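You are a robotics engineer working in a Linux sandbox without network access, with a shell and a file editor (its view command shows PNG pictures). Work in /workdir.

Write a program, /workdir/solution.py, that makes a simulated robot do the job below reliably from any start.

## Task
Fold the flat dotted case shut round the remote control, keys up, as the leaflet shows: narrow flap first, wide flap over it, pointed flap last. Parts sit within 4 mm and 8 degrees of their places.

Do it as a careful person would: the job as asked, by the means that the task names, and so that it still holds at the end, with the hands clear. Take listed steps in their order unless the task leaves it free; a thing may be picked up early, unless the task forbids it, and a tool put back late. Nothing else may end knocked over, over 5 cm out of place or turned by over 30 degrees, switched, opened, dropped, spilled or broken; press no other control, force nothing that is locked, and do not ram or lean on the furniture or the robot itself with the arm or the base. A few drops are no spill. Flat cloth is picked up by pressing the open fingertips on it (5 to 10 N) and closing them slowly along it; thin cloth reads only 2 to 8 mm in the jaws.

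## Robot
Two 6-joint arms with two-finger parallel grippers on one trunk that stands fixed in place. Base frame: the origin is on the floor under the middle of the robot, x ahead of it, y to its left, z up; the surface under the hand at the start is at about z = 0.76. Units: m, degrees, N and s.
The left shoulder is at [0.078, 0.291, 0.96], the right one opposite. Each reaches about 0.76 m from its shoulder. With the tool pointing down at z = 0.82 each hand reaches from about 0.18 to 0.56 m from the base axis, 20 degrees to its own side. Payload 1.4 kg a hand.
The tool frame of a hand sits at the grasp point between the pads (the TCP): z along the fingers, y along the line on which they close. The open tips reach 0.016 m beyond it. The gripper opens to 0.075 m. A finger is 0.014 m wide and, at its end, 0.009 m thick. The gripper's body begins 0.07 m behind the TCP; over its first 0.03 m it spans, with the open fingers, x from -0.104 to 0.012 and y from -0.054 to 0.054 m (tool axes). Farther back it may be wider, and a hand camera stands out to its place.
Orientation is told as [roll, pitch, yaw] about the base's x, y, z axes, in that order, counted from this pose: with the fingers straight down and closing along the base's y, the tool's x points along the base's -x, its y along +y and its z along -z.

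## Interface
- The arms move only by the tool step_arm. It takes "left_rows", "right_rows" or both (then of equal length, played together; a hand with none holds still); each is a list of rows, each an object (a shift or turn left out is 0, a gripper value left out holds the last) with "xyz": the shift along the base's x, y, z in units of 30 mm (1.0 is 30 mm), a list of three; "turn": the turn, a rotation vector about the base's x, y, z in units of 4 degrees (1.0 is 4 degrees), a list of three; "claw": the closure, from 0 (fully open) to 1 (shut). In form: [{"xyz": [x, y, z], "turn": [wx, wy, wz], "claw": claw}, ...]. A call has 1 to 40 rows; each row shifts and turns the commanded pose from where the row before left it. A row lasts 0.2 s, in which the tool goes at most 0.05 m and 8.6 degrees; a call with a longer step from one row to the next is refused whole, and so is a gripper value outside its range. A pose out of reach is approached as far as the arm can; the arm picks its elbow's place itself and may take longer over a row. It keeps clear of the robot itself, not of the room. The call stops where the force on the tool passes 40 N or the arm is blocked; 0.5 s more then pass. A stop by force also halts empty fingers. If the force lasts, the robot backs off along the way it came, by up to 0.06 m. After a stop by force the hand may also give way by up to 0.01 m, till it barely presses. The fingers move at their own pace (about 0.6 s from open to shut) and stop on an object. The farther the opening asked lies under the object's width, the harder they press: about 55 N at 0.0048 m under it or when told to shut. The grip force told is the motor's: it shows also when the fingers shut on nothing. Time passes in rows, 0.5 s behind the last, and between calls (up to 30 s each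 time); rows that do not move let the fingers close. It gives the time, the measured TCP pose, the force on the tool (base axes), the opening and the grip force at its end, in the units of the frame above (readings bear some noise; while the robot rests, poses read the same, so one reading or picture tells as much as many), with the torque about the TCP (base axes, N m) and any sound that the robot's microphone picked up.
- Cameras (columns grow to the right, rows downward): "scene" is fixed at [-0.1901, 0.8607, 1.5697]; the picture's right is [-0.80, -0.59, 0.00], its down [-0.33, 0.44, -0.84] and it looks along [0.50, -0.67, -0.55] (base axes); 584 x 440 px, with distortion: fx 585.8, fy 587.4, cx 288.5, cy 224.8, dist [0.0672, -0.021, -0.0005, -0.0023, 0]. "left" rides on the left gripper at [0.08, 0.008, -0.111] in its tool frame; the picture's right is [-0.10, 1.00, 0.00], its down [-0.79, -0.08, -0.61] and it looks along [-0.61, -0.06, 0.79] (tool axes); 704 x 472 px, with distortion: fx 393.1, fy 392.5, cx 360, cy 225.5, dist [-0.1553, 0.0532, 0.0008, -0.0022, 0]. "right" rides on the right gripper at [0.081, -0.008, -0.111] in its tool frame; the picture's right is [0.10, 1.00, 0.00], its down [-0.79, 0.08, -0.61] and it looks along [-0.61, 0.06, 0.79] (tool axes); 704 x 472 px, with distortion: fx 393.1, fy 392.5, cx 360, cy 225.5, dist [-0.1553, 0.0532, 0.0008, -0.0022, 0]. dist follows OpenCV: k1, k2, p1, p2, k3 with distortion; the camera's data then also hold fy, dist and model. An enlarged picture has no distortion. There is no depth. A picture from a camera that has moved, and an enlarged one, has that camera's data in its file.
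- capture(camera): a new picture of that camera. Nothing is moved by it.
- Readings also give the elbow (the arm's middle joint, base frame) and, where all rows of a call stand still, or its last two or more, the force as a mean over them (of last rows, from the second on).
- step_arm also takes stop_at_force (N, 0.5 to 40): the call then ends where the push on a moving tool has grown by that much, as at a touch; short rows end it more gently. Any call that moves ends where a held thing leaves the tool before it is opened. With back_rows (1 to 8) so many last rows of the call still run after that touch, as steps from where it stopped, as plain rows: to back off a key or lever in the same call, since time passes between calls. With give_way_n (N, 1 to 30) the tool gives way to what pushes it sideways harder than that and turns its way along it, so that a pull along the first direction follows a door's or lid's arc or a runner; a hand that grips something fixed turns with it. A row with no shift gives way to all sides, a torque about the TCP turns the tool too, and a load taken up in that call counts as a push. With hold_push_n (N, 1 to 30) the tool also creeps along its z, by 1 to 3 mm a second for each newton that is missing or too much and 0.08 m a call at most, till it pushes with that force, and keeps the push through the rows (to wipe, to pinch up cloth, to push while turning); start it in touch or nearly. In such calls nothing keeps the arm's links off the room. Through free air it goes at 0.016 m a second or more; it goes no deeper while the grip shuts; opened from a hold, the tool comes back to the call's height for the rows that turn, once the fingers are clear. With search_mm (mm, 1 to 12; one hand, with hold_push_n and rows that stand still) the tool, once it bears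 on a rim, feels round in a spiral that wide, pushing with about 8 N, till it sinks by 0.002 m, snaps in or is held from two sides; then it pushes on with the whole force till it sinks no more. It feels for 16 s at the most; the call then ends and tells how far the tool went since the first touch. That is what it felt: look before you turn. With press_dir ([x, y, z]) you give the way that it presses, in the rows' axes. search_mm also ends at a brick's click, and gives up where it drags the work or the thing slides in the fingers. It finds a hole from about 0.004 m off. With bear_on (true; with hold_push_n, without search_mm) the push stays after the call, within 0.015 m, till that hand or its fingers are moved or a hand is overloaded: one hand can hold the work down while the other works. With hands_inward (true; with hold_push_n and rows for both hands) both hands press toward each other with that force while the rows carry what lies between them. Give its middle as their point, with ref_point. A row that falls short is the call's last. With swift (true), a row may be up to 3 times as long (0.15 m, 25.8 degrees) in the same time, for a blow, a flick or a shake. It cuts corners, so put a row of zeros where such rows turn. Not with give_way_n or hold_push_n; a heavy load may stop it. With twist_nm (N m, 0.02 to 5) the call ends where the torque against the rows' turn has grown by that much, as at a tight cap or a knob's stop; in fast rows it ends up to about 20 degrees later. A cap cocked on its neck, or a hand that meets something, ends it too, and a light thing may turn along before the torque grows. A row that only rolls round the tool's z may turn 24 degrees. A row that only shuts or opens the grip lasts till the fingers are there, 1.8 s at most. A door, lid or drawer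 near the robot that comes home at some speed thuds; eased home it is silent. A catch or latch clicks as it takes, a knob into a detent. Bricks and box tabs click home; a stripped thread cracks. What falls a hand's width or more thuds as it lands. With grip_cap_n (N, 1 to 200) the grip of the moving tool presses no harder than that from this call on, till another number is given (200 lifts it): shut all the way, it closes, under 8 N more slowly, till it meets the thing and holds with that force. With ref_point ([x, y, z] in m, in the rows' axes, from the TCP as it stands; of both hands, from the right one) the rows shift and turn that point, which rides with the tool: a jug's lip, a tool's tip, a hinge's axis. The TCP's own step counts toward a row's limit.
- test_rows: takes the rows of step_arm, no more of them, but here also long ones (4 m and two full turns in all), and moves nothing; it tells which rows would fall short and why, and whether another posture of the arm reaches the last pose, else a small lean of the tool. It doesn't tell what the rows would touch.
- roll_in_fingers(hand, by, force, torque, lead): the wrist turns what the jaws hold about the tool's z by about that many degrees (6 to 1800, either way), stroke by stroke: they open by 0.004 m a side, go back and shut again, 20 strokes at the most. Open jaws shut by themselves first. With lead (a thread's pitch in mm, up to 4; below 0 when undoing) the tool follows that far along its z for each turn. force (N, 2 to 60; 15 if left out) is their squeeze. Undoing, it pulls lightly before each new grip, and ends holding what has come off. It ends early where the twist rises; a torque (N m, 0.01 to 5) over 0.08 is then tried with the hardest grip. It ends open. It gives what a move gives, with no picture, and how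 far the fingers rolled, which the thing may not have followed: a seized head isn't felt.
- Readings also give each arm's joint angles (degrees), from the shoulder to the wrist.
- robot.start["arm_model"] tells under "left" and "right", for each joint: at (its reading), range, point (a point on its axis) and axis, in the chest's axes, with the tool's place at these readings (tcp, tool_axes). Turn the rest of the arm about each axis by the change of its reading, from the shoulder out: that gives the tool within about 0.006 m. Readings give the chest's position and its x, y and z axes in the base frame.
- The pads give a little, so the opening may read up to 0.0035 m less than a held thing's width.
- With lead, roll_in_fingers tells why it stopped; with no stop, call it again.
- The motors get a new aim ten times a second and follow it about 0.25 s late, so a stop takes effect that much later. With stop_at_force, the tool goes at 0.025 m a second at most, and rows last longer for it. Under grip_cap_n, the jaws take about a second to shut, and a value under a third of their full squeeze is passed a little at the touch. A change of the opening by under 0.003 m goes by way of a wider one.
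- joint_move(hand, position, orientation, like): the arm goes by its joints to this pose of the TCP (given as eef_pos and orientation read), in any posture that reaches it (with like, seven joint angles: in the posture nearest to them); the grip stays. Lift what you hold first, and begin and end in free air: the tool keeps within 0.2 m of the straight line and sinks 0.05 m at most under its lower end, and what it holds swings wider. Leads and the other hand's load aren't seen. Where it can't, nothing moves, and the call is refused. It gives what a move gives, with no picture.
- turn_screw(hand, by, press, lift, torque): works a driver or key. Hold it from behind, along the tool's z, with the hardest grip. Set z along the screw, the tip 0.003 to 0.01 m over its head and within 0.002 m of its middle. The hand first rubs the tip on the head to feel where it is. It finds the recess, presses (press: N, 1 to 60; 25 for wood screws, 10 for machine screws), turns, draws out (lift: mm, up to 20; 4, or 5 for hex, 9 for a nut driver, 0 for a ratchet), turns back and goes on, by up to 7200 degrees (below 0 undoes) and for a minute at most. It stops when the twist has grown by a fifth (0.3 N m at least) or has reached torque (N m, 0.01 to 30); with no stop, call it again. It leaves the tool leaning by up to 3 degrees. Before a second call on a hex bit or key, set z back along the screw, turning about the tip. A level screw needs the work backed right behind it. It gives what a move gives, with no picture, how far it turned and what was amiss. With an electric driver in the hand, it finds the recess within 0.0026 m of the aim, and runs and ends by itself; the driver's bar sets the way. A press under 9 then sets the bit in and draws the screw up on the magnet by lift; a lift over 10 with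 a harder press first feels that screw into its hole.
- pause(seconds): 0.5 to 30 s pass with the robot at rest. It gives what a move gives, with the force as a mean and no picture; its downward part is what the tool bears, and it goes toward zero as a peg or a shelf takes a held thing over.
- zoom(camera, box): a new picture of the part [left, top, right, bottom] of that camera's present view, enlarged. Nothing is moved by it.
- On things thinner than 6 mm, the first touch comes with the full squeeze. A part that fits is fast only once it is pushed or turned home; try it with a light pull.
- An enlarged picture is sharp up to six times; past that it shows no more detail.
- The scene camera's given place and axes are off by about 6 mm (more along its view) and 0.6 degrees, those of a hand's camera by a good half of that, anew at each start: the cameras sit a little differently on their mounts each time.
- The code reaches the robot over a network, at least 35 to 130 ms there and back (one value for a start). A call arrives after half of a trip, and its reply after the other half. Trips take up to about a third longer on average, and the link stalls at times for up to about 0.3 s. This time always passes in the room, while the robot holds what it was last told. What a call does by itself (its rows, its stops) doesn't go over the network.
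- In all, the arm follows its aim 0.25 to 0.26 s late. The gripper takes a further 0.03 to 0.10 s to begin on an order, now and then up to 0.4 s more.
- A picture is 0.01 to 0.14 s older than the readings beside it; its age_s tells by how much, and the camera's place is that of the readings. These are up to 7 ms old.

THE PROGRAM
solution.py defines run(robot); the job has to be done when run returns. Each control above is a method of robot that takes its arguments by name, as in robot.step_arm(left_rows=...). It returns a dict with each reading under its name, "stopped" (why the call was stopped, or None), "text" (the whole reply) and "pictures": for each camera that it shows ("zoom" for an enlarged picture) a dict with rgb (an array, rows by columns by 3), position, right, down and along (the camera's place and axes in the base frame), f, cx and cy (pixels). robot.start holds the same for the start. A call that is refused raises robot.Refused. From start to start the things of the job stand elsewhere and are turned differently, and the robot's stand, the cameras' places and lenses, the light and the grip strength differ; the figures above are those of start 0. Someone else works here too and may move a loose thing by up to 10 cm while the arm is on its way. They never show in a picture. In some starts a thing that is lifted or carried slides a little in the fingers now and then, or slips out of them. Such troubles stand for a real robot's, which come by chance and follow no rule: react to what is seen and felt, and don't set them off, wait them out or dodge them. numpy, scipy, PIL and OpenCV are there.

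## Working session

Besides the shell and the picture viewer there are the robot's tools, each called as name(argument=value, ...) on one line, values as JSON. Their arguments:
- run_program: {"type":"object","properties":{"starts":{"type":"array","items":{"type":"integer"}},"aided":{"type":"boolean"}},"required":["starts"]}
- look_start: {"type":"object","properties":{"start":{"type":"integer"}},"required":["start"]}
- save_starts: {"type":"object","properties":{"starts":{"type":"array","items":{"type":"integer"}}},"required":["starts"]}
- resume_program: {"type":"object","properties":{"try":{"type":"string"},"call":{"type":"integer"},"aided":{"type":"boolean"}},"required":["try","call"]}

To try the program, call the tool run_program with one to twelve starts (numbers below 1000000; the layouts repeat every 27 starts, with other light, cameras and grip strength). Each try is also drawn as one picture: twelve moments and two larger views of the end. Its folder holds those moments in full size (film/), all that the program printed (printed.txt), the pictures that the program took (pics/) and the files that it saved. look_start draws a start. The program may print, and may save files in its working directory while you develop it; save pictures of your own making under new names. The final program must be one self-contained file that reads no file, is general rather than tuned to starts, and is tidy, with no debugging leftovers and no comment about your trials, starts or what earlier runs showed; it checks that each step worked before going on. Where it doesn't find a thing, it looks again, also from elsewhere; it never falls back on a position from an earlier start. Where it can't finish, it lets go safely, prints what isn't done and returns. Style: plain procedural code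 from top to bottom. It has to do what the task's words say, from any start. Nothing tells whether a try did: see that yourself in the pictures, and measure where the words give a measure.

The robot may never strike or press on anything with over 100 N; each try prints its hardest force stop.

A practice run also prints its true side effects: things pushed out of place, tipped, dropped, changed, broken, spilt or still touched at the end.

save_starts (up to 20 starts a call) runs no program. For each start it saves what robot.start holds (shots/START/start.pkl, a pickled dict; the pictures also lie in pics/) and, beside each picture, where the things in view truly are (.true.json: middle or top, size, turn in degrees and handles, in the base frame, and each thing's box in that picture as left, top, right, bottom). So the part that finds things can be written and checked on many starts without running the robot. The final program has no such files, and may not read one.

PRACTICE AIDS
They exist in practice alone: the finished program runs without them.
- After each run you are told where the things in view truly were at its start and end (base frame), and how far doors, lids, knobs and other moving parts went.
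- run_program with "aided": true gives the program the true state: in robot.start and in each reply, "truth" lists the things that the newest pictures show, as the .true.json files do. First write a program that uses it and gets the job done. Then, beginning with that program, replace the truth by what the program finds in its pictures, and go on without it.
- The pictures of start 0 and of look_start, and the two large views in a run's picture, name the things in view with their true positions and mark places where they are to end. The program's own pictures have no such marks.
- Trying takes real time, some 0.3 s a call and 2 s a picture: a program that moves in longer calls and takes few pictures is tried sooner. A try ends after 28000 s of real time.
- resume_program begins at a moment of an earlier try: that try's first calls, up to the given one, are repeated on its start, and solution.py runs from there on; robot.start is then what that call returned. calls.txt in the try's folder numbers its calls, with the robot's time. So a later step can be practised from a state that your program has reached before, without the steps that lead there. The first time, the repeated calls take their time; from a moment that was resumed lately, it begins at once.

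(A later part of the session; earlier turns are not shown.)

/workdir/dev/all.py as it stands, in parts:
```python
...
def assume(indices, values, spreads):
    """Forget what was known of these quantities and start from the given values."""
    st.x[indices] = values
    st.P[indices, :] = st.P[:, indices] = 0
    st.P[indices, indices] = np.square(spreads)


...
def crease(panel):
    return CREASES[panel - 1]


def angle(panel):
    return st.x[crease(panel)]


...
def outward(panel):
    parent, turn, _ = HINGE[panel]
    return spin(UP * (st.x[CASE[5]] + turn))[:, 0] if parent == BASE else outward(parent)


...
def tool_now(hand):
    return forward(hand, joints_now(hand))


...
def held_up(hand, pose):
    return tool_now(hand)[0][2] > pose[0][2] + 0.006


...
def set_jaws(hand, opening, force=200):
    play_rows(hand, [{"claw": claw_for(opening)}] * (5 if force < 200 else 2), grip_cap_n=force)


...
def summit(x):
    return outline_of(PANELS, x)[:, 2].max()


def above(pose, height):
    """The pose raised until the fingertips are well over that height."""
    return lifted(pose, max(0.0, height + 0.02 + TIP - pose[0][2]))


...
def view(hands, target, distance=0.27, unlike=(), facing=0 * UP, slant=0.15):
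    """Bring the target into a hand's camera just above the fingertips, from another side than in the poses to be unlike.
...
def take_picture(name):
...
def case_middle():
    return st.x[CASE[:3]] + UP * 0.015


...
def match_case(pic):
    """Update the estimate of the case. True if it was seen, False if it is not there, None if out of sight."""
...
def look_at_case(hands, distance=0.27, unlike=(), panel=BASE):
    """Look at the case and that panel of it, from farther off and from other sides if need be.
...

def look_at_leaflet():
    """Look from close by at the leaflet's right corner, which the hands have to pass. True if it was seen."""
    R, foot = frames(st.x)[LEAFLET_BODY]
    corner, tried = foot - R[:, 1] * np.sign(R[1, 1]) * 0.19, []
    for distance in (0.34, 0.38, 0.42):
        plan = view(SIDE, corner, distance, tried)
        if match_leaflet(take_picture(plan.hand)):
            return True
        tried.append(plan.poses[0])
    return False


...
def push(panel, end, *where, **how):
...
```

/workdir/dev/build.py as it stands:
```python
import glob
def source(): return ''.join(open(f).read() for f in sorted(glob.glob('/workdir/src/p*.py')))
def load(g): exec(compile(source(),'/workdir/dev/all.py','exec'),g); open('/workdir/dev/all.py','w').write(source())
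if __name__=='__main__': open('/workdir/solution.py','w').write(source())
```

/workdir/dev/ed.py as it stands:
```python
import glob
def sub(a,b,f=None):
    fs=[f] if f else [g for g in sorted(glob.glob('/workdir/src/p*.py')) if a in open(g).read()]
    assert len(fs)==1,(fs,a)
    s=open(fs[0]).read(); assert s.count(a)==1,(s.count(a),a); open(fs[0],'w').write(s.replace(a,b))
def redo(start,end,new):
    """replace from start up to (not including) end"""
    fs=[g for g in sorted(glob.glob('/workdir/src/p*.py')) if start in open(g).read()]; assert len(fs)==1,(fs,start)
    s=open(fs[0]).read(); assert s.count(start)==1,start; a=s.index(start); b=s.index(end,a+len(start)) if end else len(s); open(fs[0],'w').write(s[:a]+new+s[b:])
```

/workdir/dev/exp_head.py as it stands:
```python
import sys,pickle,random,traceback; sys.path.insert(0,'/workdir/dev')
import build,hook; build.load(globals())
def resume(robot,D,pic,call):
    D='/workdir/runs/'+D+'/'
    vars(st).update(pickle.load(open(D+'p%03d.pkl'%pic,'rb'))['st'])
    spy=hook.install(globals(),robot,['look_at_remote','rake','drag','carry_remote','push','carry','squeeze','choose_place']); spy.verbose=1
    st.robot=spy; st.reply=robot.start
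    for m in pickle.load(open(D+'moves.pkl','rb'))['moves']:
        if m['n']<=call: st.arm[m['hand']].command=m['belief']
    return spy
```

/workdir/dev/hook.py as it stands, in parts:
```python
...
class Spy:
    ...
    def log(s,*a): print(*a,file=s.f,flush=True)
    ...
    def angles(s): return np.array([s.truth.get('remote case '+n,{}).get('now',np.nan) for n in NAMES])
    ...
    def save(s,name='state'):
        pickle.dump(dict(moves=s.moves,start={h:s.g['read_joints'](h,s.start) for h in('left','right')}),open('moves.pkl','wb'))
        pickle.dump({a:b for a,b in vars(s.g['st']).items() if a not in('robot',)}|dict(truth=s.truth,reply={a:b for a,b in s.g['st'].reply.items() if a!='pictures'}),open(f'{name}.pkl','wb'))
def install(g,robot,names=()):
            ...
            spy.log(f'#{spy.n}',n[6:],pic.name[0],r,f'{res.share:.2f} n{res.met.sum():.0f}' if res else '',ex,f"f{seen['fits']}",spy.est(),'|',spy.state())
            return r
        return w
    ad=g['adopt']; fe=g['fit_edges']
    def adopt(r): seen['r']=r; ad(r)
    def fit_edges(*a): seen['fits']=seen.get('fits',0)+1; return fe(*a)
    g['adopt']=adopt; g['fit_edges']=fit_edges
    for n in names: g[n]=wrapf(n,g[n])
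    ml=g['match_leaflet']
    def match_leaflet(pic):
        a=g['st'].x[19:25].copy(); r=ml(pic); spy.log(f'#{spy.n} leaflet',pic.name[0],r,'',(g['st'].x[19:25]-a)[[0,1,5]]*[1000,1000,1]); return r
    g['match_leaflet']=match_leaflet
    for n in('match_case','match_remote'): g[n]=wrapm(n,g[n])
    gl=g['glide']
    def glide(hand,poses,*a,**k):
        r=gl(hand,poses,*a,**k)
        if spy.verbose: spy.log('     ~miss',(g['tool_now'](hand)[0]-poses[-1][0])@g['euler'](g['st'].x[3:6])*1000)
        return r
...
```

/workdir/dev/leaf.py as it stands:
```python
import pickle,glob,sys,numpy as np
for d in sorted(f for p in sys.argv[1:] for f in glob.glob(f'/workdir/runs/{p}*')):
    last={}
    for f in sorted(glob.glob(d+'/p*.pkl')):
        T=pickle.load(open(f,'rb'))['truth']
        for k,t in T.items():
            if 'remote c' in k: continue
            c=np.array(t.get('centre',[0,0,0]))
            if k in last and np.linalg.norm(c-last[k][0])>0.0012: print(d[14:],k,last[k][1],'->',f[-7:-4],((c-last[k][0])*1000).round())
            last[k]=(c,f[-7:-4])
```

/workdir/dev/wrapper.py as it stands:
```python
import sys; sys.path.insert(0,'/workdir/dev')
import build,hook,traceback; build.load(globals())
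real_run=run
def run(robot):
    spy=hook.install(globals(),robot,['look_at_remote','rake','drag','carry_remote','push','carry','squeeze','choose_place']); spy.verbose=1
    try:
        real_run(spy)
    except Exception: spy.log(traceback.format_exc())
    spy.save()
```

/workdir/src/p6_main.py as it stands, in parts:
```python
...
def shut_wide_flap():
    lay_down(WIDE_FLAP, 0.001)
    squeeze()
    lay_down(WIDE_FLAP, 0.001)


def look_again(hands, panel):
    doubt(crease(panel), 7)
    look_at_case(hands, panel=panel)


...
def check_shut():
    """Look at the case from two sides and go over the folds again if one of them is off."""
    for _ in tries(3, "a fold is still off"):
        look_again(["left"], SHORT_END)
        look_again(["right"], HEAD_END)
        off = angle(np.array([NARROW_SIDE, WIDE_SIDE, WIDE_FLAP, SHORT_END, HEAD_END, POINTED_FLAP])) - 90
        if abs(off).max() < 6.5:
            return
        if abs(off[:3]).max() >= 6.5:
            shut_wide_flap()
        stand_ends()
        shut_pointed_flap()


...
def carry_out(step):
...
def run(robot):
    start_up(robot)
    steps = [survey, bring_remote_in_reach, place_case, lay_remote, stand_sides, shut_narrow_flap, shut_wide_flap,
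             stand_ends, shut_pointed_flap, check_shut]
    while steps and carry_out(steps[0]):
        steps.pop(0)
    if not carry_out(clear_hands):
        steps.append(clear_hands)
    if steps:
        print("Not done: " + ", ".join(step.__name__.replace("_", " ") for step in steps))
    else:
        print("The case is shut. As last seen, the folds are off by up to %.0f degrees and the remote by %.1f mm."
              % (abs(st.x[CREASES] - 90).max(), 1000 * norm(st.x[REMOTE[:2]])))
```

View /tmp/m.png

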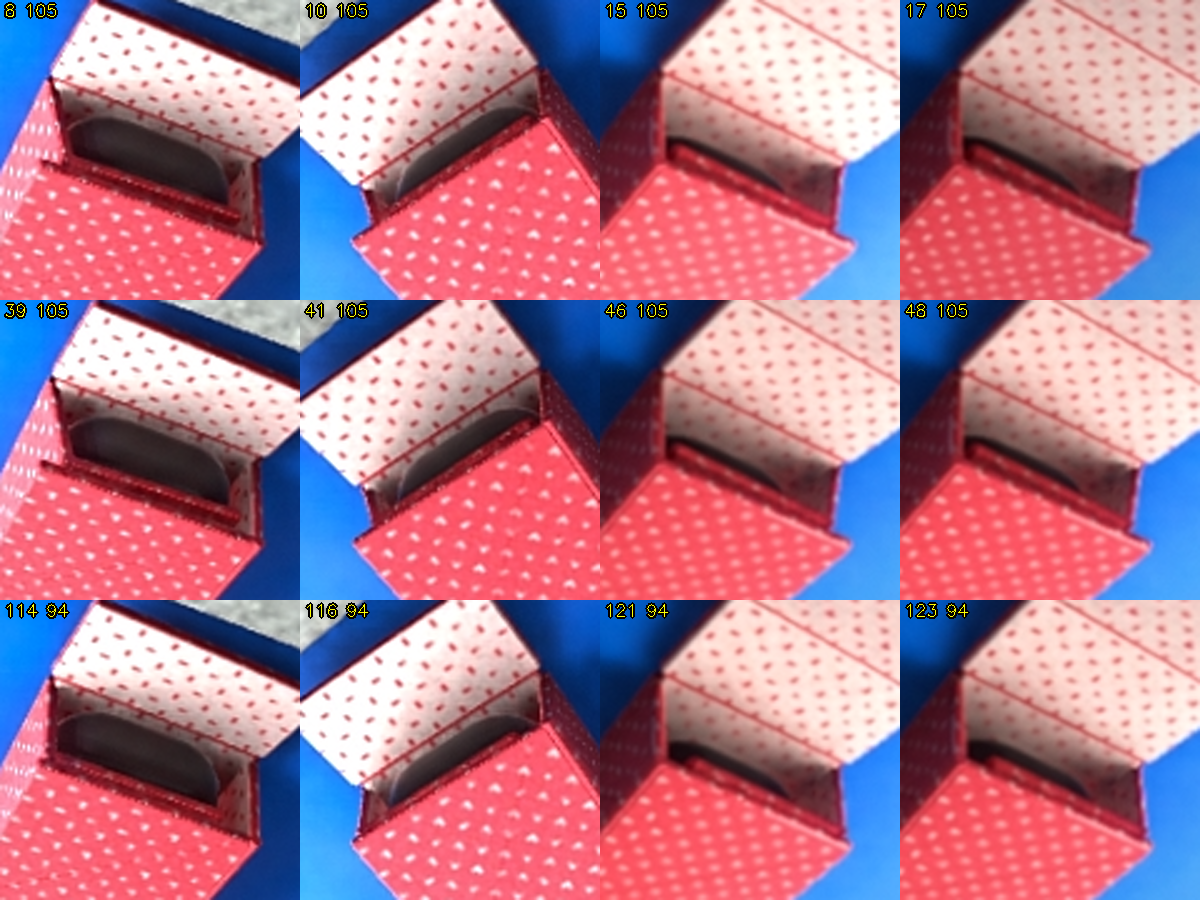

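```bash
cd /workdir; python3 - <<'E'
import sys; sys.path.insert(0,'/workdir/dev')
from ed import *
sub('''def look_at_leaflet():''','''def assume_narrow_side(degrees, within):
    """The narrow side stands at that angle, with its flap lying on the remote."""
    assume(crease(np.array([NARROW_SIDE, NARROW_FLAP])), [degrees, 182 - degrees], within)


def look_under_wide_flap():
    """Look into the open ends from the wide side, to see how the narrow side stands under the wide flap."""
    for end in (SHORT_END, HEAD_END):
        facing = (outward(end) + outward(WIDE_SIDE)) / np.sqrt(2)
        pic = take_picture(view(SIDE, case_middle() + 0.08 * outward(end), 0.24, (), facing, 0.7).hand)
        found, expected = match_case(pic), angle(NARROW_SIDE)
        assume_narrow_side(102, 10)
        result, side = fit(pic, PANELS, st.x), crease(NARROW_SIDE)
        seen = found and result.share > 0.6 and result.P[side, side] < 3 ** 2
        assume_narrow_side(result.x[side] if seen else expected, 1)
        if seen:
            return


def look_at_leaflet():''')
sub('''def look_again(hands, panel):''','''def right_narrow_side():
    """If the narrow side leans in, draw it back by pressing the wide flap on it, and shut that flap anew."""
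    look_under_wide_flap()
    for _ in range(3):
        if angle(NARROW_SIDE) > 96:
            slide = LENGTH[NARROW_SIDE] * np.radians(86 - angle(NARROW_SIDE))
            assume_narrow_side(88, 2)
            push(WIDE_FLAP, 183, 0.018, bite=0.003, last=0.003, slide=slide)
            shut_wide_flap()
            look_under_wide_flap()


def look_again(hands, panel):''')
sub('''        if abs(off).max() < 6.5:
''','''        off[0] = min(off[0], 0)
        if abs(off).max() < 6.5:
''')
sub('''             stand_ends, shut_pointed_flap, check_shut]''','''             right_narrow_side, stand_ends, shut_pointed_flap, check_shut]''')
E
sed -n '/^def check_shut/,/^def let_go/p' src/p6_main.py
python3 - <<'E'
s=open('/workdir/dev/hook.py').read()
s=s.replace("    ml=g['match_leaflet']","""    lu=g['look_under_wide_flap']
    def look_under_wide_flap():
        n=spy.n; lu(); spy.log(f"#{spy.n} UNDER {g['angle'](1):.0f} true {spy.angles()[0]:.0f} calls {spy.n-n}")
    g['look_under_wide_flap']=look_under_wide_flap
    ml=g['match_leaflet']""")
open('/workdir/dev/hook.py','w').write(s)
s=open('/workdir/dev/S').read()
s=s.replace("        if ' False ' in l:","        if ' UNDER ' in l: close(); cur=None; out.append('U:%s(%s)'%(l.split()[2],l.split()[4]))\n        if ' False ' in l:")
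open('/workdir/dev/S','w').write(s)
E
(cat dev/exp_head.py; cat <<'E'
def run(robot):
    spy=resume(robot,'045_start1088',249,242); hand='right'
    try:
        for w in (0.0615,0.0578,MAX_OPENING): set_jaws(hand,w)
        glide(hand,[above(tool_now(hand),summit(st.x))]); look_at_case([hand])
        for s in (right_narrow_side, stand_ends, shut_pointed_flap, check_shut, clear_hands): print(s.__name__,carry_out(s))
    except Exception: spy.log(traceback.format_exc())
    spy.save()
E
) > solution.py
```

```text
def check_shut():
    """Look at the case from two sides and go over the folds again if one of them is off."""
    for _ in tries(3, "a fold is still off"):
        look_again(["left"], SHORT_END)
        look_again(["right"], HEAD_END)
        off = angle(np.array([NARROW_SIDE, WIDE_SIDE, WIDE_FLAP, SHORT_END, HEAD_END, POINTED_FLAP])) - 90
        off[0] = min(off[0], 0)
        if abs(off).max() < 6.5:
            return
        if abs(off[:3]).max() >= 6.5:
            shut_wide_flap()
        stand_ends()
        shut_pointed_flap()


def let_go():
```

resume_program(try="045_start1088", call=242, aided=true)

```text
start 1088: the program ran to its end; ended at 1203 s after 254 calls; force stops 0; side effects: none; picture: runs/050_start1088/film.png
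truly, at the start (base frame, m): red dotted remote case middle [0.533, 0.126, 0.762], turned -171.0 degrees; remote control middle [0.547, -0.155, 0.769], turned 61.0 degrees; yellow striped lining middle [0.202, -0.264, 0.78]; pressing board middle [0.202, -0.258, 0.768], turned -135.0 degrees; remote case pointed flap middle [0.389, 0.104, 0.78], turned to 14.0 degrees (shut 90.0, open 0.0); remote case head end middle [0.426, 0.11, 0.765], turned to 13.5 degrees (shut 90.0, open 0.0); needle bar middle [0.429, -0.415, 0.955], slid to 0.0 (shut -0.001, open 0.028); remote case wide flap middle [0.544, 0.049, 0.78], turned to 13.9 degrees (shut 90.0, open 0.0); foot pressure screw middle [0.441, -0.426, 1.018], turned to 120.0 degrees (shut 0.0, open 240.0); presser foot middle [0.44, -0.425, 0.896], slid to 0.0022 (shut 0.0, open 0.011); red dotted remote cover middle [0.467, -0.395, 0.831]; remote case wide side middle [0.539, 0.086, 0.765], turned to 12.7 degrees (shut 90.0, open 0.0); thread tension nut middle [0.482, -0.424, 0.912], turned to 120.0 degrees (shut 0.0, open 240.0); remote case narrow side middle [0.527, 0.164, 0.764], turned to 13.1 degrees (shut 90.0, open 0.0); remote case narrow flap middle [0.522, 0.195, 0.777], turned to 13.9 degrees (shut 90.0, open 0.0); sewing machine middle [0.329, -0.538, 0.913], turned to -0.0 degrees (shut 0.0, open 48.0)
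truly, at the end (base frame, m): foot pressure screw middle [0.441, -0.426, 1.018], turned to 120.0 degrees (shut 0.0, open 240.0); red thread spool middle [0.276, -0.573, 1.033], turned -135.0 degrees; needle bar middle [0.429, -0.415, 0.955], slid to 0.0 (shut -0.001, open 0.028); stitch length lever middle [0.232, -0.544, 0.908], slid to 0.027 (shut 0.0, open 0.041); sewing machine middle [0.329, -0.538, 0.913], turned to -0.0 degrees (shut 0.0, open 48.0); presser foot middle [0.44, -0.425, 0.896], slid to 0.0022 (shut 0.0, open 0.011); thread tension nut middle [0.482, -0.424, 0.912], turned to 120.0 degrees (shut 0.0, open 240.0); hand wheel middle [0.21, -0.639, 0.978], turned to 0.0 degrees (shut 0.0, open 360.0); bed latch middle [0.194, -0.518, 0.83], turned to 0.0 degrees (shut 0.0, open 90.0); yellow striped lining middle [0.202, -0.264, 0.78]; pressing board middle [0.202, -0.258, 0.768], turned -135.0 degrees; red dotted remote cover middle [0.467, -0.395, 0.831]; sewing machine base middle [0.339, -0.517, 0.792], turned -135.0 degrees; accessory box lid middle [0.191, -0.655, 0.827], turned to -0.0 degrees (shut 0.0, open 125.0)
truly, parts that move: remote case pointed flap turns from 90 (shut) to 0 (open) degrees: 14 at the start, 12 to 89.5 on the way, 89.4 at the end; remote case head end turns from 90 (shut) to 0 (open) degrees: 13.5 at the start, 4.7 to 91.2 on the way, 91.2 at the end; needle bar slides from -1 (shut) to 28 (open) mm: 0 at the start, 0 to 0 on the way, 0 at the end; remote case wide flap turns from 90 (shut) to 0 (open) degrees: 13.9 at the start, 13.9 to 91.6 on the way, 89 at the end; foot pressure screw turns from 0 (shut) to 240 (open) degrees: 120 at the start, 120 to 120 on the way, 120 at the end; presser foot slides from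 0 (shut) to 11 (open) mm: 2.2 at the start, 2.2 to 2.2 on the way, 2.2 at the end; remote case wide side turns from 90 (shut) to 0 (open) degrees: 12.7 at the start, 12.7 to 100.6 on the way, 91.5 at the end; thread tension nut turns from 0 (shut) to 240 (open) degrees: 120 at the start, 120 to 120 on the way, 120 at the end
right_narrow_side True
Setback: something lies in the way of the fingers at the short end
stand_ends True
shut_pointed_flap True
check_shut True
clear_hands True
```

```bash
cd /workdir; dev/S 050; grep -E "UNDER|PRINT|> drag|Error" runs/050*/log.txt
```

```text
050_start1088 #229 882s U:105(105) pWF:95/86 sq:102/80/92/89 U:101(102) pWF:96/85 sq:100/81/92/88 U:100(100) pWF:101/79 sq:90/90/92/88 U:90(90) [PRINT right_narrow_side True] [PRINT Setback: something lies in the way of the fingers at the short end] pSE:14 choos ?c drag pSE:15 pSE:50 pSE:91 pPF:6/68 cPF:57/52 [PRINT stand_ends True] pHE:91/52 [PRINT shut_pointed_flap True] [PRINT check_shut True] [PRINT clear_hands True] pPF:91/89
   END T 91 91 92 89 91 91 89 c 416,39,762,45,t0 r -4,-1,4,0,t0 | E 89 91 92 88 89 89 89 c 409,30,44 r -0.5,-1.3,3.0,-0.1
#8 UNDER 105 true 105 calls 2
#41 UNDER 101 true 102 calls 2
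#75 UNDER 100 true 100 calls 2
#108 UNDER 90 true 90 calls 7
PRINT right_narrow_side True
PRINT Setback: something lies in the way of the fingers at the short end
#115 t392 > drag [ 0.3846  0.0246 45.    ]
PRINT stand_ends True
PRINT shut_pointed_flap True
PRINT check_shut True
PRINT clear_hands True
```

```bash
cd /workdir; L=runs/050_start1088/log.txt; awk '/> push wide flap/{c++} c==1&&/> squeeze/{exit} c==1' $L | cut -c1-110 | sed 's/,762//;s/,t0//g' | grep -v "^#.*case"; echo; dev/C 050 "choose_place" "> push pointed" | cut -c1-135
```

```text
#8 t25 > push wide flap 183 0.018
  #9 r 8 T 105 78 90 91 14 10 13 c 395,-13,42 r -5,0,4,0 F [-2. -0. -1.] w 0.0
   plan fold the wide flap: right ease 1.00 cost 0.00 q [ 44.  52.  67.  62. 100.   3.]
  #11 r 5 T 105 78 90 91 14 10 13 c 395,-13,42 r -5,0,4,0 F [ 0.  0. -1.] w 0.0
     ~miss [-1.3062 -0.9481 -1.1894]
  #12 r 2 T 105 78 90 91 14 10 13 c 395,-13,42 r -5,0,4,0 F [1. 1. 0.] w 0.0
     ~ [-1.3031 -1.2882  3.1484] 0.3
  #13 r 2 T 105 78 90 91 14 10 13 c 395,-13,42 r -5,0,4,0 F [1. 0. 0.] w 0.0
     ~ [ 2.2117 -0.5493  1.657 ] 1.0
  #14 r 2 T 105 78 90 92 14 10 13 c 395,-13,42 r -5,0,4,0 F [0. 0. 2.] w 0.0
     ~ [-0.3106 -0.7329 -2.5841] 0.7
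  #15 r 2 T 105 78 90 92 14 10 13 c 395,-13,42 r -5,0,4,0 F [1. 1. 1.] w 0.0
     ~ [-0.6162 -0.076  -1.8824] 0.7
  #16 r 2 T 105 78 90 92 14 10 13 c 395,-13,42 r -5,0,4,0 F [0. 0. 0.] w 0.0
     ~ [-1.1134 -0.306  -1.6514] 0.6
  #17 r 2 T 105 78 90 92 14 10 13 c 395,-13,42 r -5,0,4,0 F [0. 0. 2.] w 0.0
     ~ [-0.3443 -0.6054  6.7143] 0.8
  #18 r 2 T 105 78 90 92 14 10 13 c 395,-13,42 r -5,0,4,0 F [1. 2. 5.] w 0.0
     ~ [-0.0166  1.851   5.296 ] 0.9
  #19 r 2 T 105 78 90 92 14 10 13 c 395,-13,42 r -5,0,4,0 F [0. 0. 4.] w 0.0
     ~ [-0.4554  4.891   2.1414] 1.1
  #20 r 2 T 100 79 94 87 14 10 13 c 395,-13,42 r -5,0,4,0 F [-1. -1.  3.] w 0.0
     ~ [-0.9174  2.2695  2.0252] 1.4
  #21 r 2 T 100 80 95 86 14 10 13 c 396,-14,42 r -5,2,4,0 F [-0.  0.  0.] w 0.0
     ~ [-1.6675 -2.0148 -4.8355] 1.4
  #22 r 5 T 100 80 95 86 14 10 13 c 396,-14,42 r -5,2,4,0 F [ 0.  0. -1.] w 0.0
     ~miss [-1.6043  0.9426 -0.2723]
  #23 r 5 T 100 80 95 86 14 10 13 c 396,-14,42 r -5,2,4,0 F [2. 2. 0.] w 74.8

/workdir/runs/050_start1088
#115 t386 > choose_place
#115 t392 > drag [ 0.3846  0.0246 45.    ]
  #116 l 8 T 90 90 92 88 14 10 12 c 400,-19,42 r -5,-1,4,0 F [-0.  1.  1.] w 75.0
#117 case l False  mis 0.04 f3 E 90 92 92 88 13 10 12 c 391,-27,41 r -0.4,-1.4,3.0,-0.1
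#119 case l True 0.91 n73 mis 0.03 f1 E 90 92 92 88 13 10 12 c 391,-27,41 r -0.4,-1.4,3.0,-0.1
#121 case l True 0.58 n18 mis 0.04 f4 E 90 92 92 91 14 10 12 c 390,-27,41 r -0.4,-1.4,3.0,-0.1
   plan pull the case: left ease 1.00 cost 0.01 q [ 63.  57.  67.  56.  90. -76.]
  #129 l 5 T 90 90 92 88 13 10 12 c 400,-19,42 r -5,-1,4,0 F [0. 0. 3.] w 56.5
  #130 l 10 T 90 90 92 88 14 9 12 c 399,21,763,45,t2 r -4,0,5,0,t2 F [ 1. -1. -1.] w 56.5
  #131 l 2 T 90 90 92 88 14 9 12 c 399,22,45 r -5,-1,4,0 F [ 0. -1.  0.] w 74.6
#134 case l True 0.86 n80 mis 0.03 f1 E 90 92 92 88 14 9 12 c 389,16,44 r -0.5,-1.3,3.0,-0.1
#134 t501 > push short end 60 0.005
#136 case l True 0.62 n20 mis 0.03 f5 E 90 92 92 89 15 9 12 c 388,15,45 r -0.5,-1.3,3.0,-0.1
   plan fold the short end: left ease 1.00 cost 0.00 q [ 66.  54.  73.  55.  95. -69.]
  #144 l 12 T 90 90 92 88 15 8 12 c 404,27,45 r -5,-1,4,0 F [ 1. -1.  0.] w 0.0
#151 case l True 0.76 n51 mis 0.07 f7 E 90 92 92 88 60 9 12 c 397,21,44 r -0.5,-1.3,3.0,-0.1
#153 case l True 0.83 n52 mis 0.02 f7 E 90 92 92 88 16 9 12 c 394,20,45 r -0.5,-1.3,3.0,-0.1
#153 t609 > push short end 60 0.005
#155 case l True 0.75 n49 mis 0.03 f2 E 90 92 93 88 15 9 12 c 395,19,44 r -0.5,-1.3,3.0,-0.1
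   plan fold the short end: left ease 1.00 cost 0.09 q [57. 59. 62. 59. 90. 11.]
  #160 l 11 T 91 90 92 88 42 8 12 c 408,31,45 r -5,-1,4,0 F [-1. -1. -0.] w 0.2
  #161 l 2 T 91 90 92 88 42 7 12 c 411,34,45 r -4,0,4,0 F [-2.  1.  0.] w 0.2
  #162 l 2 T 91 90 92 88 50 6 12 c 414,37,45 r -4,0,4,0 F [-0.  1. -1.] w 0.2
#167 case l True 0.94 n118 mis 0.04 f7 E 90 92 93 87 51 8 11 c 407,30,44 r -0.5,-1.3,3.0,-0.1
#167 t670 > push short end 94.0 0.005
#169 case l True 0.86 n37 mis 0.04 f1 E 90 92 92 87 50 7 11 c 406,30,44 r -0.5,-1.4,3.0,-0.1
   plan fold the short end: left ease 1.00 cost 0.00 q [ 66.  55.  72.  59. 104. -70.]
  #174 l 2 T 91 90 92 88 56 6 12 c 414,37,45 r -4,0,4,0 F [ 1.  0. -1.] w 0.1
  #175 l 2 T 91 90 92 88 65 6 12 c 414,37,45 r -4,0,4,0 F [ 0. -1. -0.] w 0.1
  #176 l 2 T 91 90 92 88 72 6 12 c 414,37,45 r -4,0,4,0 F [ 0. -0. -1.] w 0.1
  #177 l 2 T 91 90 92 88 80 6 12 c 414,37,45 r -4,0,4,0 F [ 0.  0. -0.] w 0.1
  #178 l 2 T 91 90 92 89 89 6 12 c 414,37,45 r -4,0,4,0 F [ 0. -0. -0.] w 0.1
  #179 l 2 T 91 90 92 89 91 6 12 c 414,37,45 r -3,0,4,0 F [ 0. -2. -0.] w 0.1
  #180 l 2 T 91 90 92 89 91 6 12 c 416,39,45 r -3,0,4,0 F [-0.  0. -1.] w 0.1
#184 case l True 0.98 n57 mis 0.03 f2 E 90 92 93 87 91 8 11 c 410,32,44 r -0.5,-1.3,3.0,-0.1
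#184 t729 > push pointed flap 74 0.012
```

```bash
cd /workdir; python3 - <<'E'
import sys; sys.path.insert(0,'/workdir/dev')
from ed import *
sub('slide = LENGTH[NARROW_SIDE] * np.radians(86 - angle(NARROW_SIDE))','slide = 2 * LENGTH[NARROW_SIDE] * np.radians(88 - angle(NARROW_SIDE))')
sub('push(WIDE_FLAP, 183, 0.018, bite=0.003','push(WIDE_FLAP, 183, 0.022, bite=0.003')
E
cp -r src dev/src_backup_051; cp dev/wrapper.py solution.py; awk 'length>120' src/*.py
```

```text
    """Bring the target into a hand's camera just above the fingertips, from another side than in the poses to be unlike.
```

run_program(starts=[1088,1109,1097,1098,1094,1096], aided=true)

```text
start 1088: the program ran to its end; ended at 1000 s after 416 calls; force stops 0; side effects: none; picture: runs/051_start1088/film.png
truly, at the start (base frame, m): red dotted remote case middle [0.533, 0.126, 0.762], turned -171.0 degrees; remote control middle [0.547, -0.155, 0.769], turned 61.0 degrees; yellow striped lining middle [0.202, -0.264, 0.78]; pressing board middle [0.202, -0.258, 0.768], turned -135.0 degrees; remote case pointed flap middle [0.389, 0.104, 0.78], turned to 14.0 degrees (shut 90.0, open 0.0); remote case head end middle [0.426, 0.11, 0.765], turned to 13.5 degrees (shut 90.0, open 0.0); needle bar middle [0.429, -0.415, 0.955], slid to 0.0 (shut -0.001, open 0.028); remote case wide flap middle [0.544, 0.049, 0.78], turned to 13.9 degrees (shut 90.0, open 0.0); foot pressure screw middle [0.441, -0.426, 1.018], turned to 120.0 degrees (shut 0.0, open 240.0); presser foot middle [0.44, -0.425, 0.896], slid to 0.0022 (shut 0.0, open 0.011); red dotted remote cover middle [0.467, -0.395, 0.831]; remote case wide side middle [0.539, 0.086, 0.765], turned to 12.7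 degrees (shut 90.0, open 0.0); thread tension nut middle [0.482, -0.424, 0.912], turned to 120.0 degrees (shut 0.0, open 240.0); remote case narrow side middle [0.527, 0.164, 0.764], turned to 13.1 degrees (shut 90.0, open 0.0); remote case narrow flap middle [0.522, 0.195, 0.777], turned to 13.9 degrees (shut 90.0, open 0.0); sewing machine middle [0.329, -0.538, 0.913], turned to -0.0 degrees (shut 0.0, open 48.0)
truly, at the end (base frame, m): foot pressure screw middle [0.441, -0.426, 1.018], turned to 120.0 degrees (shut 0.0, open 240.0); red thread spool middle [0.276, -0.573, 1.033], turned -135.0 degrees; needle bar middle [0.429, -0.415, 0.955], slid to 0.0 (shut -0.001, open 0.028); stitch length lever middle [0.232, -0.544, 0.908], slid to 0.027 (shut 0.0, open 0.041); sewing machine middle [0.329, -0.538, 0.913], turned to -0.0 degrees (shut 0.0, open 48.0); presser foot middle [0.44, -0.425, 0.896], slid to 0.0022 (shut 0.0, open 0.011); thread tension nut middle [0.482, -0.424, 0.912], turned to 120.0 degrees (shut 0.0, open 240.0); hand wheel middle [0.21, -0.639, 0.978], turned to 0.0 degrees (shut 0.0, open 360.0); bed latch middle [0.194, -0.518, 0.83], turned to 0.0 degrees (shut 0.0, open 90.0); yellow striped lining middle [0.202, -0.264, 0.78]; pressing board middle [0.202, -0.258, 0.768], turned -135.0 degrees; red dotted remote cover middle [0.467, -0.395, 0.831]; sewing machine base middle [0.339, -0.517, 0.792], turned -135.0 degrees; accessory box lid middle [0.191, -0.655, 0.827], turned to -0.0 degrees (shut 0.0, open 125.0)
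truly, parts that move: remote case pointed flap turns from 90 (shut) to 0 (open) degrees: 14 at the start, 12.6 to 89.9 on the way, 89.9 at the end; remote case head end turns from 90 (shut) to 0 (open) degrees: 13.5 at the start, 8.4 to 91.3 on the way, 90.7 at the end; needle bar slides from -1 (shut) to 28 (open) mm: 0 at the start, 0 to 0 on the way, 0 at the end; remote case wide flap turns from 90 (shut) to 0 (open) degrees: 13.9 at the start, 11.6 to 88.4 on the way, 88.3 at the end; foot pressure screw turns from 0 (shut) to 240 (open) degrees: 120 at the start, 120 to 120 on the way, 120 at the end; presser foot slides from 0 (shut) to 11 (open) mm: 2.2 at the start, 2.2 to 2.2 on the way, 2.2 at the end; remote case wide side turns from 90 (shut) to 0 (open) degrees: 12.7 at the start, -0.1 to 100.6 on the way, 92.1 at the end; thread tension nut turns from 0 (shut) to 240 (open) degrees: 120 at the start, 120 to 120 on the way, 120 at the end
The case is shut. As last seen, the folds are off by up to 3 degrees and the remote by 1.1 mm.

start 1109: the program ran to its end; ended at 1049 s after 427 calls; force stops 0; side effects: none; picture: runs/051_start1109/film.png
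truly, at the start (base frame, m): red dotted remote case middle [0.528, 0.166, 0.762], turned -113.0 degrees; remote control middle [0.479, -0.201, 0.769], turned 150.0 degrees; remote case pointed flap middle [0.471, 0.033, 0.78], turned to 14.0 degrees (shut 90.0, open 0.0); remote case head end middle [0.485, 0.067, 0.765], turned to 13.6 degrees (shut 90.0, open 0.0); yellow striped lining middle [0.096, -0.299, 0.78]; red dotted remote cover middle [0.361, -0.43, 0.831]; pressing board middle [0.095, -0.293, 0.768], turned -135.0 degrees; remote case narrow flap middle [0.464, 0.193, 0.777], turned to 13.8 degrees (shut 90.0, open 0.0); remote case narrow side middle [0.492, 0.181, 0.764], turned to 13.0 degrees (shut 90.0, open 0.0); remote case wide side middle [0.565, 0.15, 0.765], turned to 13.3 degrees (shut 90.0, open 0.0); remote case wide flap middle [0.599, 0.136, 0.781], turned to 14.6 degrees (shut 90.0, open 0.0); leaflet middle [0.713, 0.072, 0.893], turned -128.0 degrees
truly, at the end (base frame, m): foot pressure screw middle [0.335, -0.462, 1.018], turned to 120.0 degrees (shut 0.0, open 240.0); needle bar middle [0.323, -0.45, 0.955], slid to 0.0 (shut -0.001, open 0.028); presser foot middle [0.334, -0.461, 0.896], slid to 0.0022 (shut 0.0, open 0.011); thread tension nut middle [0.376, -0.46, 0.912], turned to 120.0 degrees (shut 0.0, open 240.0); red thread spool middle [0.17, -0.609, 1.033], turned -135.0 degrees; sewing machine middle [0.223, -0.573, 0.913], turned to -0.0 degrees (shut 0.0, open 48.0); red dotted remote cover middle [0.361, -0.43, 0.831]; bobbin winder middle [0.116, -0.635, 1.026], slid to -0.0 (shut 0.0, open 0.006); stitch length lever middle [0.126, -0.58, 0.908], slid to 0.027 (shut 0.0, open 0.041); winder spindle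 shaft middle [0.12, -0.657, 1.036], turned to -0.0 degrees (shut 0.0, open 360.0); yellow striped lining middle [0.096, -0.299, 0.78]; pressing board middle [0.095, -0.293, 0.768], turned -135.0 degrees; hand wheel middle [0.104, -0.674, 0.978], turned to 0.0 degrees (shut 0.0, open 360.0); bed latch middle [0.088, -0.553, 0.83], turned to 0.0 degrees (shut 0.0, open 90.0); sewing machine base middle [0.233, -0.552, 0.792], turned -135.0 degrees; remote case narrow side middle [0.394, 0.174, 0.773], turned to 91.5 degrees (shut 90.0, open 0.0)
truly, parts that move: remote case pointed flap turns from 90 (shut) to 0 (open) degrees: 14 at the start, 12.2 to 89.7 on the way, 89.7 at the end; remote case head end turns from 90 (shut) to 0 (open) degrees: 13.6 at the start, -0.2 to 91.2 on the way, 90.9 at the end; remote case narrow flap turns from 90 (shut) to 0 (open) degrees: 13.8 at the start, 13.4 to 95.1 on the way, 92.3 at the end; remote case narrow side turns from 90 (shut) to 0 (open) degrees: 13 at the start, 0 to 91.5 on the way, 91.5 at the end; remote case wide side turns from 90 (shut) to 0 (open) degrees: 13.3 at the start, -3 to 90.2 on the way, 90.2 at the end; remote case wide flap turns from 90 (shut) to 0 (open) degrees: 14.6 at the start, 11.1 to 90.4 on the way, 90.3 at the end; sewing machine turns from 0 (shut) to 48 (open) degrees: -0 at the start, -0 to -0 on the way, -0 at the end; bobbin winder slides from 0 (shut) to 6 (open) mm: -0 at the start, -0 to -0 on the way, -0 at the end
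The case is shut. As last seen, the folds are off by up to 3 degrees and the remote by 0.3 mm.

start 1097: the program ran to its end; ended at 1161 s after 384 calls; force stops 0; side effects: none; picture: runs/051_start1097/film.png
truly, at the start (base frame, m): red dotted remote case middle [0.397, 0.051, 0.762], turned -137.0 degrees; remote control middle [0.621, -0.111, 0.769], turned 14.0 degrees; remote case narrow flap middle [0.349, 0.101, 0.777], turned to 13.9 degrees (shut 90.0, open 0.0); remote case pointed flap middle [0.291, -0.05, 0.78], turned to 14.0 degrees (shut 90.0, open 0.0); remote case narrow side middle [0.37, 0.078, 0.764], turned to 13.1 degrees (shut 90.0, open 0.0); remote case head end middle [0.318, -0.024, 0.765], turned to 13.5 degrees (shut 90.0, open 0.0); remote case short end middle [0.474, 0.124, 0.765], turned to 14.0 degrees (shut 90.0, open 0.0); remote case wide side middle [0.424, 0.021, 0.765], turned to 12.7 degrees (shut 90.0, open 0.0); remote case wide flap middle [0.45, -0.006, 0.78], turned to 13.9 degrees (shut 90.0, open 0.0); leaflet middle [0.637, 0.254, 0.893], turned -93.0 degrees; yellow striped lining middle [0.43, -0.444, 0.78]; pressing board middle [0.425, -0.44, 0.768], turned -90.0 degrees
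truly, at the end (base frame, m): yellow striped lining middle [0.43, -0.444, 0.78]; pressing board middle [0.425, -0.44, 0.768], turned -90.0 degrees; remote case wide flap middle [0.401, -0.117, 0.789], turned to 90.4 degrees (shut 90.0, open 0.0); remote case short end middle [0.46, -0.189, 0.776], turned to 90.5 degrees (shut 90.0, open 0.0); remote case narrow flap middle [0.404, -0.114, 0.784], turned to 93.8 degrees (shut 90.0, open 0.0)
truly, parts that move: remote case narrow flap turns from 90 (shut) to 0 (open) degrees: 13.9 at the start, 13.3 to 98.2 on the way, 93.8 at the end; remote case pointed flap turns from 90 (shut) to 0 (open) degrees: 14 at the start, 12.6 to 89.5 on the way, 89.4 at the end; remote case narrow side turns from 90 (shut) to 0 (open) degrees: 13.1 at the start, -0.1 to 90 on the way, 90 at the end; remote case head end turns from 90 (shut) to 0 (open) degrees: 13.5 at the start, 0 to 91.2 on the way, 91.2 at the end; remote case short end turns from 90 (shut) to 0 (open) degrees: 14 at the start, 14 to 91.2 on the way, 90.5 at the end; remote case wide side turns from 90 (shut) to 0 (open) degrees: 12.7 at the start, -0.2 to 90 on the way, 90 at the end; remote case wide flap turns from 90 (shut) to 0 (open) degrees: 13.9 at the start, 9.2 to 92.2 on the way, 90.4 at the end; needle bar slides from -1 (shut) to 28 (open) mm: 0 at the start, 0 to 0 on the way, 0 at the end
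The case is shut. As last seen, the folds are off by up to 2 degrees and the remote by 2.4 mm.

start 1098: the program ran to its end; ended at 783 s after 320 calls; force stops 0; side effects: none; picture: runs/051_start1098/film.png
truly, at the start (base frame, m): red dotted remote case middle [0.453, 0.07, 0.762], turned -70.0 degrees; remote control middle [0.563, -0.105, 0.769], turned -93.0 degrees; remote case narrow flap middle [0.388, 0.046, 0.778], turned to 14.0 degrees (shut 90.0, open 0.0); remote case narrow side middle [0.417, 0.057, 0.765], turned to 13.8 degrees (shut 90.0, open 0.0); remote case short end middle [0.416, 0.17, 0.765], turned to 14.0 degrees (shut 90.0, open 0.0); remote case pointed flap middle [0.503, -0.066, 0.781], turned to 14.0 degrees (shut 90.0, open 0.0); remote case wide side middle [0.491, 0.084, 0.765], turned to 13.7 degrees (shut 90.0, open 0.0); remote case wide flap middle [0.526, 0.097, 0.781], turned to 14.0 degrees (shut 90.0, open 0.0); remote case head end middle [0.49, -0.032, 0.765], turned to 13.9 degrees (shut 90.0, open 0.0); leaflet middle [0.674, 0.233, 0.893], turned -91.0 degrees
truly, at the end (base frame, m): red dotted remote case middle [0.423, 0.06, 0.762], turned -135.0 degrees
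truly, parts that move: remote case narrow flap turns from 90 (shut) to 0 (open) degrees: 14 at the start, 13.8 to 96.8 on the way, 96.8 at the end; remote case narrow side turns from 90 (shut) to 0 (open) degrees: 13.8 at the start, 8.6 to 88.4 on the way, 84.1 at the end; remote case short end turns from 90 (shut) to 0 (open) degrees: 14 at the start, 13.7 to 91.2 on the way, 90.6 at the end; remote case pointed flap turns from 90 (shut) to 0 (open) degrees: 14 at the start, 12.7 to 89.9 on the way, 89.9 at the end; remote case wide side turns from 90 (shut) to 0 (open) degrees: 13.7 at the start, -1.6 to 95.2 on the way, 91.8 at the end; remote case wide flap turns from 90 (shut) to 0 (open) degrees: 14 at the start, 12.2 to 88.8 on the way, 88.7 at the end; remote case head end turns from 90 (shut) to 0 (open) degrees: 13.9 at the start, 3.2 to 91.2 on the way, 90.7 at the end; needle bar slides from -1 (shut) to 28 (open) mm: 0 at the start, 0 to 0 on the way, 0 at the end
The case is shut. As last seen, the folds are off by up to 5 degrees and the remote by 1.3 mm.

start 1094: the program ran to its end; ended at 929 s after 403 calls; force stops 0; side effects: none; picture: runs/051_start1094/film.png
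truly, at the start (base frame, m): red dotted remote case middle [0.429, 0.155, 0.762], turned 99.0 degrees; remote control middle [0.634, -0.141, 0.769], turned 137.0 degrees; remote case wide flap middle [0.352, 0.143, 0.78], turned to 13.9 degrees (shut 90.0, open 0.0); remote case wide side middle [0.389, 0.149, 0.765], turned to 12.7 degrees (shut 90.0, open 0.0); remote case pointed flap middle [0.406, 0.299, 0.78], turned to 14.0 degrees (shut 90.0, open 0.0); remote case head end middle [0.412, 0.262, 0.765], turned to 13.5 degrees (shut 90.0, open 0.0); remote case narrow side middle [0.467, 0.161, 0.764], turned to 13.1 degrees (shut 90.0, open 0.0); remote case narrow flap middle [0.498, 0.166, 0.777], turned to 13.9 degrees (shut 90.0, open 0.0); remote case short end middle [0.446, 0.05, 0.765], turned to 14.0 degrees (shut 90.0, open 0.0); leaflet middle [0.636, 0.198, 0.893], turned -87.0 degrees
truly, at the end (base frame, m): 
truly, parts that move: remote case wide flap turns from 90 (shut) to 0 (open) degrees: 13.9 at the start, 9.8 to 91.5 on the way, 89.1 at the end; remote case wide side turns from 90 (shut) to 0 (open) degrees: 12.7 at the start, 0 to 91.9 on the way, 91.3 at the end; remote case pointed flap turns from 90 (shut) to 0 (open) degrees: 14 at the start, 12.5 to 89.6 on the way, 89.6 at the end; remote case head end turns from 90 (shut) to 0 (open) degrees: 13.5 at the start, 2.8 to 91.3 on the way, 90.9 at the end; remote case narrow side turns from 90 (shut) to 0 (open) degrees: 13.1 at the start, -0 to 89.1 on the way, 89.1 at the end; remote case narrow flap turns from 90 (shut) to 0 (open) degrees: 13.9 at the start, 13.2 to 100.4 on the way, 94.7 at the end; remote case short end turns from 90 (shut) to 0 (open) degrees: 14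 at the start, 13.6 to 91.2 on the way, 90.6 at the end; thread tension nut turns from 0 (shut) to 240 (open) degrees: 120 at the start, 120 to 120 on the way, 120 at the end
The case is shut. As last seen, the folds are off by up to 2 degrees and the remote by 1.3 mm.

start 1096: the program ran to its end; ended at 758 s after 334 calls; force stops 0; side effects: none; picture: runs/051_start1096/film.png
truly, at the start (base frame, m): red dotted remote case middle [0.377, 0.055, 0.762], turned -10.0 degrees; remote control middle [0.645, -0.074, 0.769], turned 67.0 degrees; remote case wide flap middle [0.391, 0.132, 0.78], turned to 13.9 degrees (shut 90.0, open 0.0); remote case short end middle [0.272, 0.073, 0.765], turned to 14.0 degrees (shut 90.0, open 0.0); remote case wide side middle [0.384, 0.094, 0.765], turned to 12.7 degrees (shut 90.0, open 0.0); remote case narrow side middle [0.37, 0.017, 0.764], turned to 13.1 degrees (shut 90.0, open 0.0); remote case narrow flap middle [0.365, -0.014, 0.777], turned to 13.9 degrees (shut 90.0, open 0.0); yellow striped lining middle [0.43, -0.444, 0.78]; pressing board middle [0.425, -0.44, 0.768], turned -90.0 degrees; remote case head end middle [0.483, 0.036, 0.765], turned to 13.5 degrees (shut 90.0, open 0.0); remote case pointed flap middle [0.52, 0.029, 0.78], turned to 14.0 degrees (shut 90.0, open 0.0); leaflet middle [0.626, 0.275, 0.893], turned -93.0 degrees; stitch length lever middle [0.648, -0.621, 0.908], slid to 0.027 (shut 0.0, open 0.041); needle bar middle [0.697, -0.39, 0.955], slid to 0.0 (shut -0.001, open 0.028)
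truly, at the end (base frame, m): yellow striped lining middle [0.43, -0.444, 0.78]; pressing board middle [0.425, -0.44, 0.768], turned -90.0 degrees; remote case short end middle [0.318, -0.118, 0.776], turned to 90.6 degrees (shut 90.0, open 0.0)
truly, parts that move: remote case wide flap turns from 90 (shut) to 0 (open) degrees: 13.9 at the start, 10.6 to 90 on the way, 89.9 at the end; remote case short end turns from 90 (shut) to 0 (open) degrees: 14 at the start, 12.5 to 91.2 on the way, 90.6 at the end; remote case wide side turns from 90 (shut) to 0 (open) degrees: 12.7 at the start, 2.4 to 90.7 on the way, 90.5 at the end; remote case narrow side turns from 90 (shut) to 0 (open) degrees: 13.1 at the start, 11.2 to 91 on the way, 91 at the end; remote case narrow flap turns from 90 (shut) to 0 (open) degrees: 13.9 at the start, 13.5 to 92 on the way, 92 at the end; remote case head end turns from 90 (shut) to 0 (open) degrees: 13.5 at the start, 7.8 to 91.2 on the way, 90.1 at the end; remote case pointed flap turns from 90 (shut) to 0 (open) degrees: 14 at the start, 13.9 to 90.4 on the way, 90.4 at the end; stitch length lever slides from 0 (shut) to 41 (open) mm: 27 at the start, 27 to 27 on the way, 27 at the end
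The case is shut. As last seen, the folds are off by up to 2 degrees and the remote by 1.9 mm.
```

```bash
cd /workdir; dev/S 051; python3 dev/near.py 051; python3 dev/leaf.py 051
```

```text
051_start1088 #385 1602s ?r ?r choos drag CR:-6,0,4,0 CR:-1,-1,4,0 pNF:11/64 cNF:50/59 pWF:0/69 cWF:62/26 pWS:94/29 pNS:82/60 pNS:86/60 cWF:84/12 pNF:84/100 pWF:101/80 sq:93/91/93/88 U:90(93) pSE:56 pSE:91 pPF:9/67 cPF:64/46 pHE:91/46 pPF:91/90
   END T 93 91 92 88 91 91 90 c 448,31,762,141,t0 r -1,-1,4,0,t0 | E 91 92 93 88 90 91 89 c 441,21,140 r -0.7,-0.8,3.1,-0.4
051_start1094 #375 1461s choos drag CR:-6,-1,4,-1 CR:0,-1,4,0 pNF:0/54 pNF:0/76 cNF:52/58 pWF:0/71 cWF:74/13 pWS:83/15 pNS:83/59 pNS:86/59 pNF:86/86 pNF:83/100 pWF:88/92 sq:89/95/92/89 U:91(89) pSE:50 pSE:91 pPF:3/71 cPF:57/52 pHE:91/52 pPF:91/90
   END T 89 95 91 89 91 91 90 c 405,6,762,129,t0 r 0,-1,4,0,t0 | E 91 91 91 89 92 90 89 c 417,-2,128 r -0.8,-1.0,3.2,0.0
051_start1096 #307 1278s ?r rake choos drag CR:1,-2,4,-1 pNF:12/64 cNF:43/65 pWF:3/70 cWF:63/25 pWS:90/31 pNS:88/65 pNS:88/65 cWF:85/11 pNF:88/89 pWF:91/90 sq:90/91/91/90 U:93(90) pSE:58 pSE:91 pPF:9/65 cPF:50/60 pHE:91/60 pPF:90/90
   END T 91 92 90 90 91 90 90 c 373,-43,762,54,t0 r 1,-1,4,-1,t0 | E 92 88 90 89 89 89 90 c 378,-38,414 r 1.8,-0.5,3.0,-0.4
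051_start1097 #358 1902s ?c ?r rake rake choos drag CR:-6,1,4,0 CR:-1,-2,4,0 pNF:0/59 cNF:38/71 cNF:56/54 pWF:-0/70 cWF:77/11 pWS:83/13 pNS:82/54 ?c ?c pNS:85/54 pNF:86/98 pWF:86/92 sq:90/94/90/90 U:91(90) pSE:91 pPF:0/73 cPF:61/48 pHE:91/48 pPF:91/89
   END T 90 94 90 90 90 91 89 c 400,-118,762,130,t0 r -1,-2,4,-1,t0 | E 91 91 88 90 92 91 89 c 386,-116,130 r -1.8,-1.6,3.0,-0.4
051_start1098 #291 1311s ?l ?r choos drag CR:1,1,4,0 pNF:10/62 cNF:51/58 pWF:0/72 cWF:76/12 pWS:90/12 pNS:86/58 pNF:86/95 pWF:95/85 sq:84/96/92/88 U:86(84) pSE:62 pSE:91 pPF:3/71 cPF:54/55 pHE:91/55 pPF:91/90
   END T 84 97 92 89 91 91 90 c 423,60,762,-135,t0 r 1,1,4,0,t0 | E 85 95 89 90 91 92 89 c 427,50,223 r 0.5,1.2,3.1,-0.1
051_start1109 #402 1744s choos drag drag CR:167,213,1,16 CR:-1,-2,4,1 CR:0,0,4,0 pNF:0/71 cNF:54/57 pWF:-0/63 cWF:64/25 pWS:84/36 pNS:89/57 cWF:72/19 pNF:89/95 pWS:79/19 pWS:85/19 pWF:90/90 sq:91/92/90/90 U:88(91) pSE:65 pSE:91 pPF:0/68 cPF:54/54 pHE:91/54 pPF:91/90
   END T 92 92 90 90 90 91 90 c 412,155,762,-137,t0 r 1,0,4,0,t0 | E 88 93 87 90 89 90 89 c 406,149,222 r 0.2,0.2,3.1,0.3
051_start1109 L2 leaf: 21@76:glide/glide | tall:  | low: -15@64:settle/nudge -15@65:w/carry_ |
051_start1088 L8 leaf:  | tall:  | low: 21@55:go_to/swing 23@57:go_to/swing |
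051_start1094 L14 leaf: 29@108:glide/glide 29@109:settle/nudge | tall:  | low:  |
051_start1096 L16 leaf: 25@48:w/drag 25@49:glide/glide | tall:  | low:  |
051_start1097 L17 leaf: 26@43:go_to/swing 26@45:glide/glide | tall:  | low: 7@74:settle/nudge 7@75:settle/nudge |
051_start1098 L18 leaf:  | tall:  | low:  |
```

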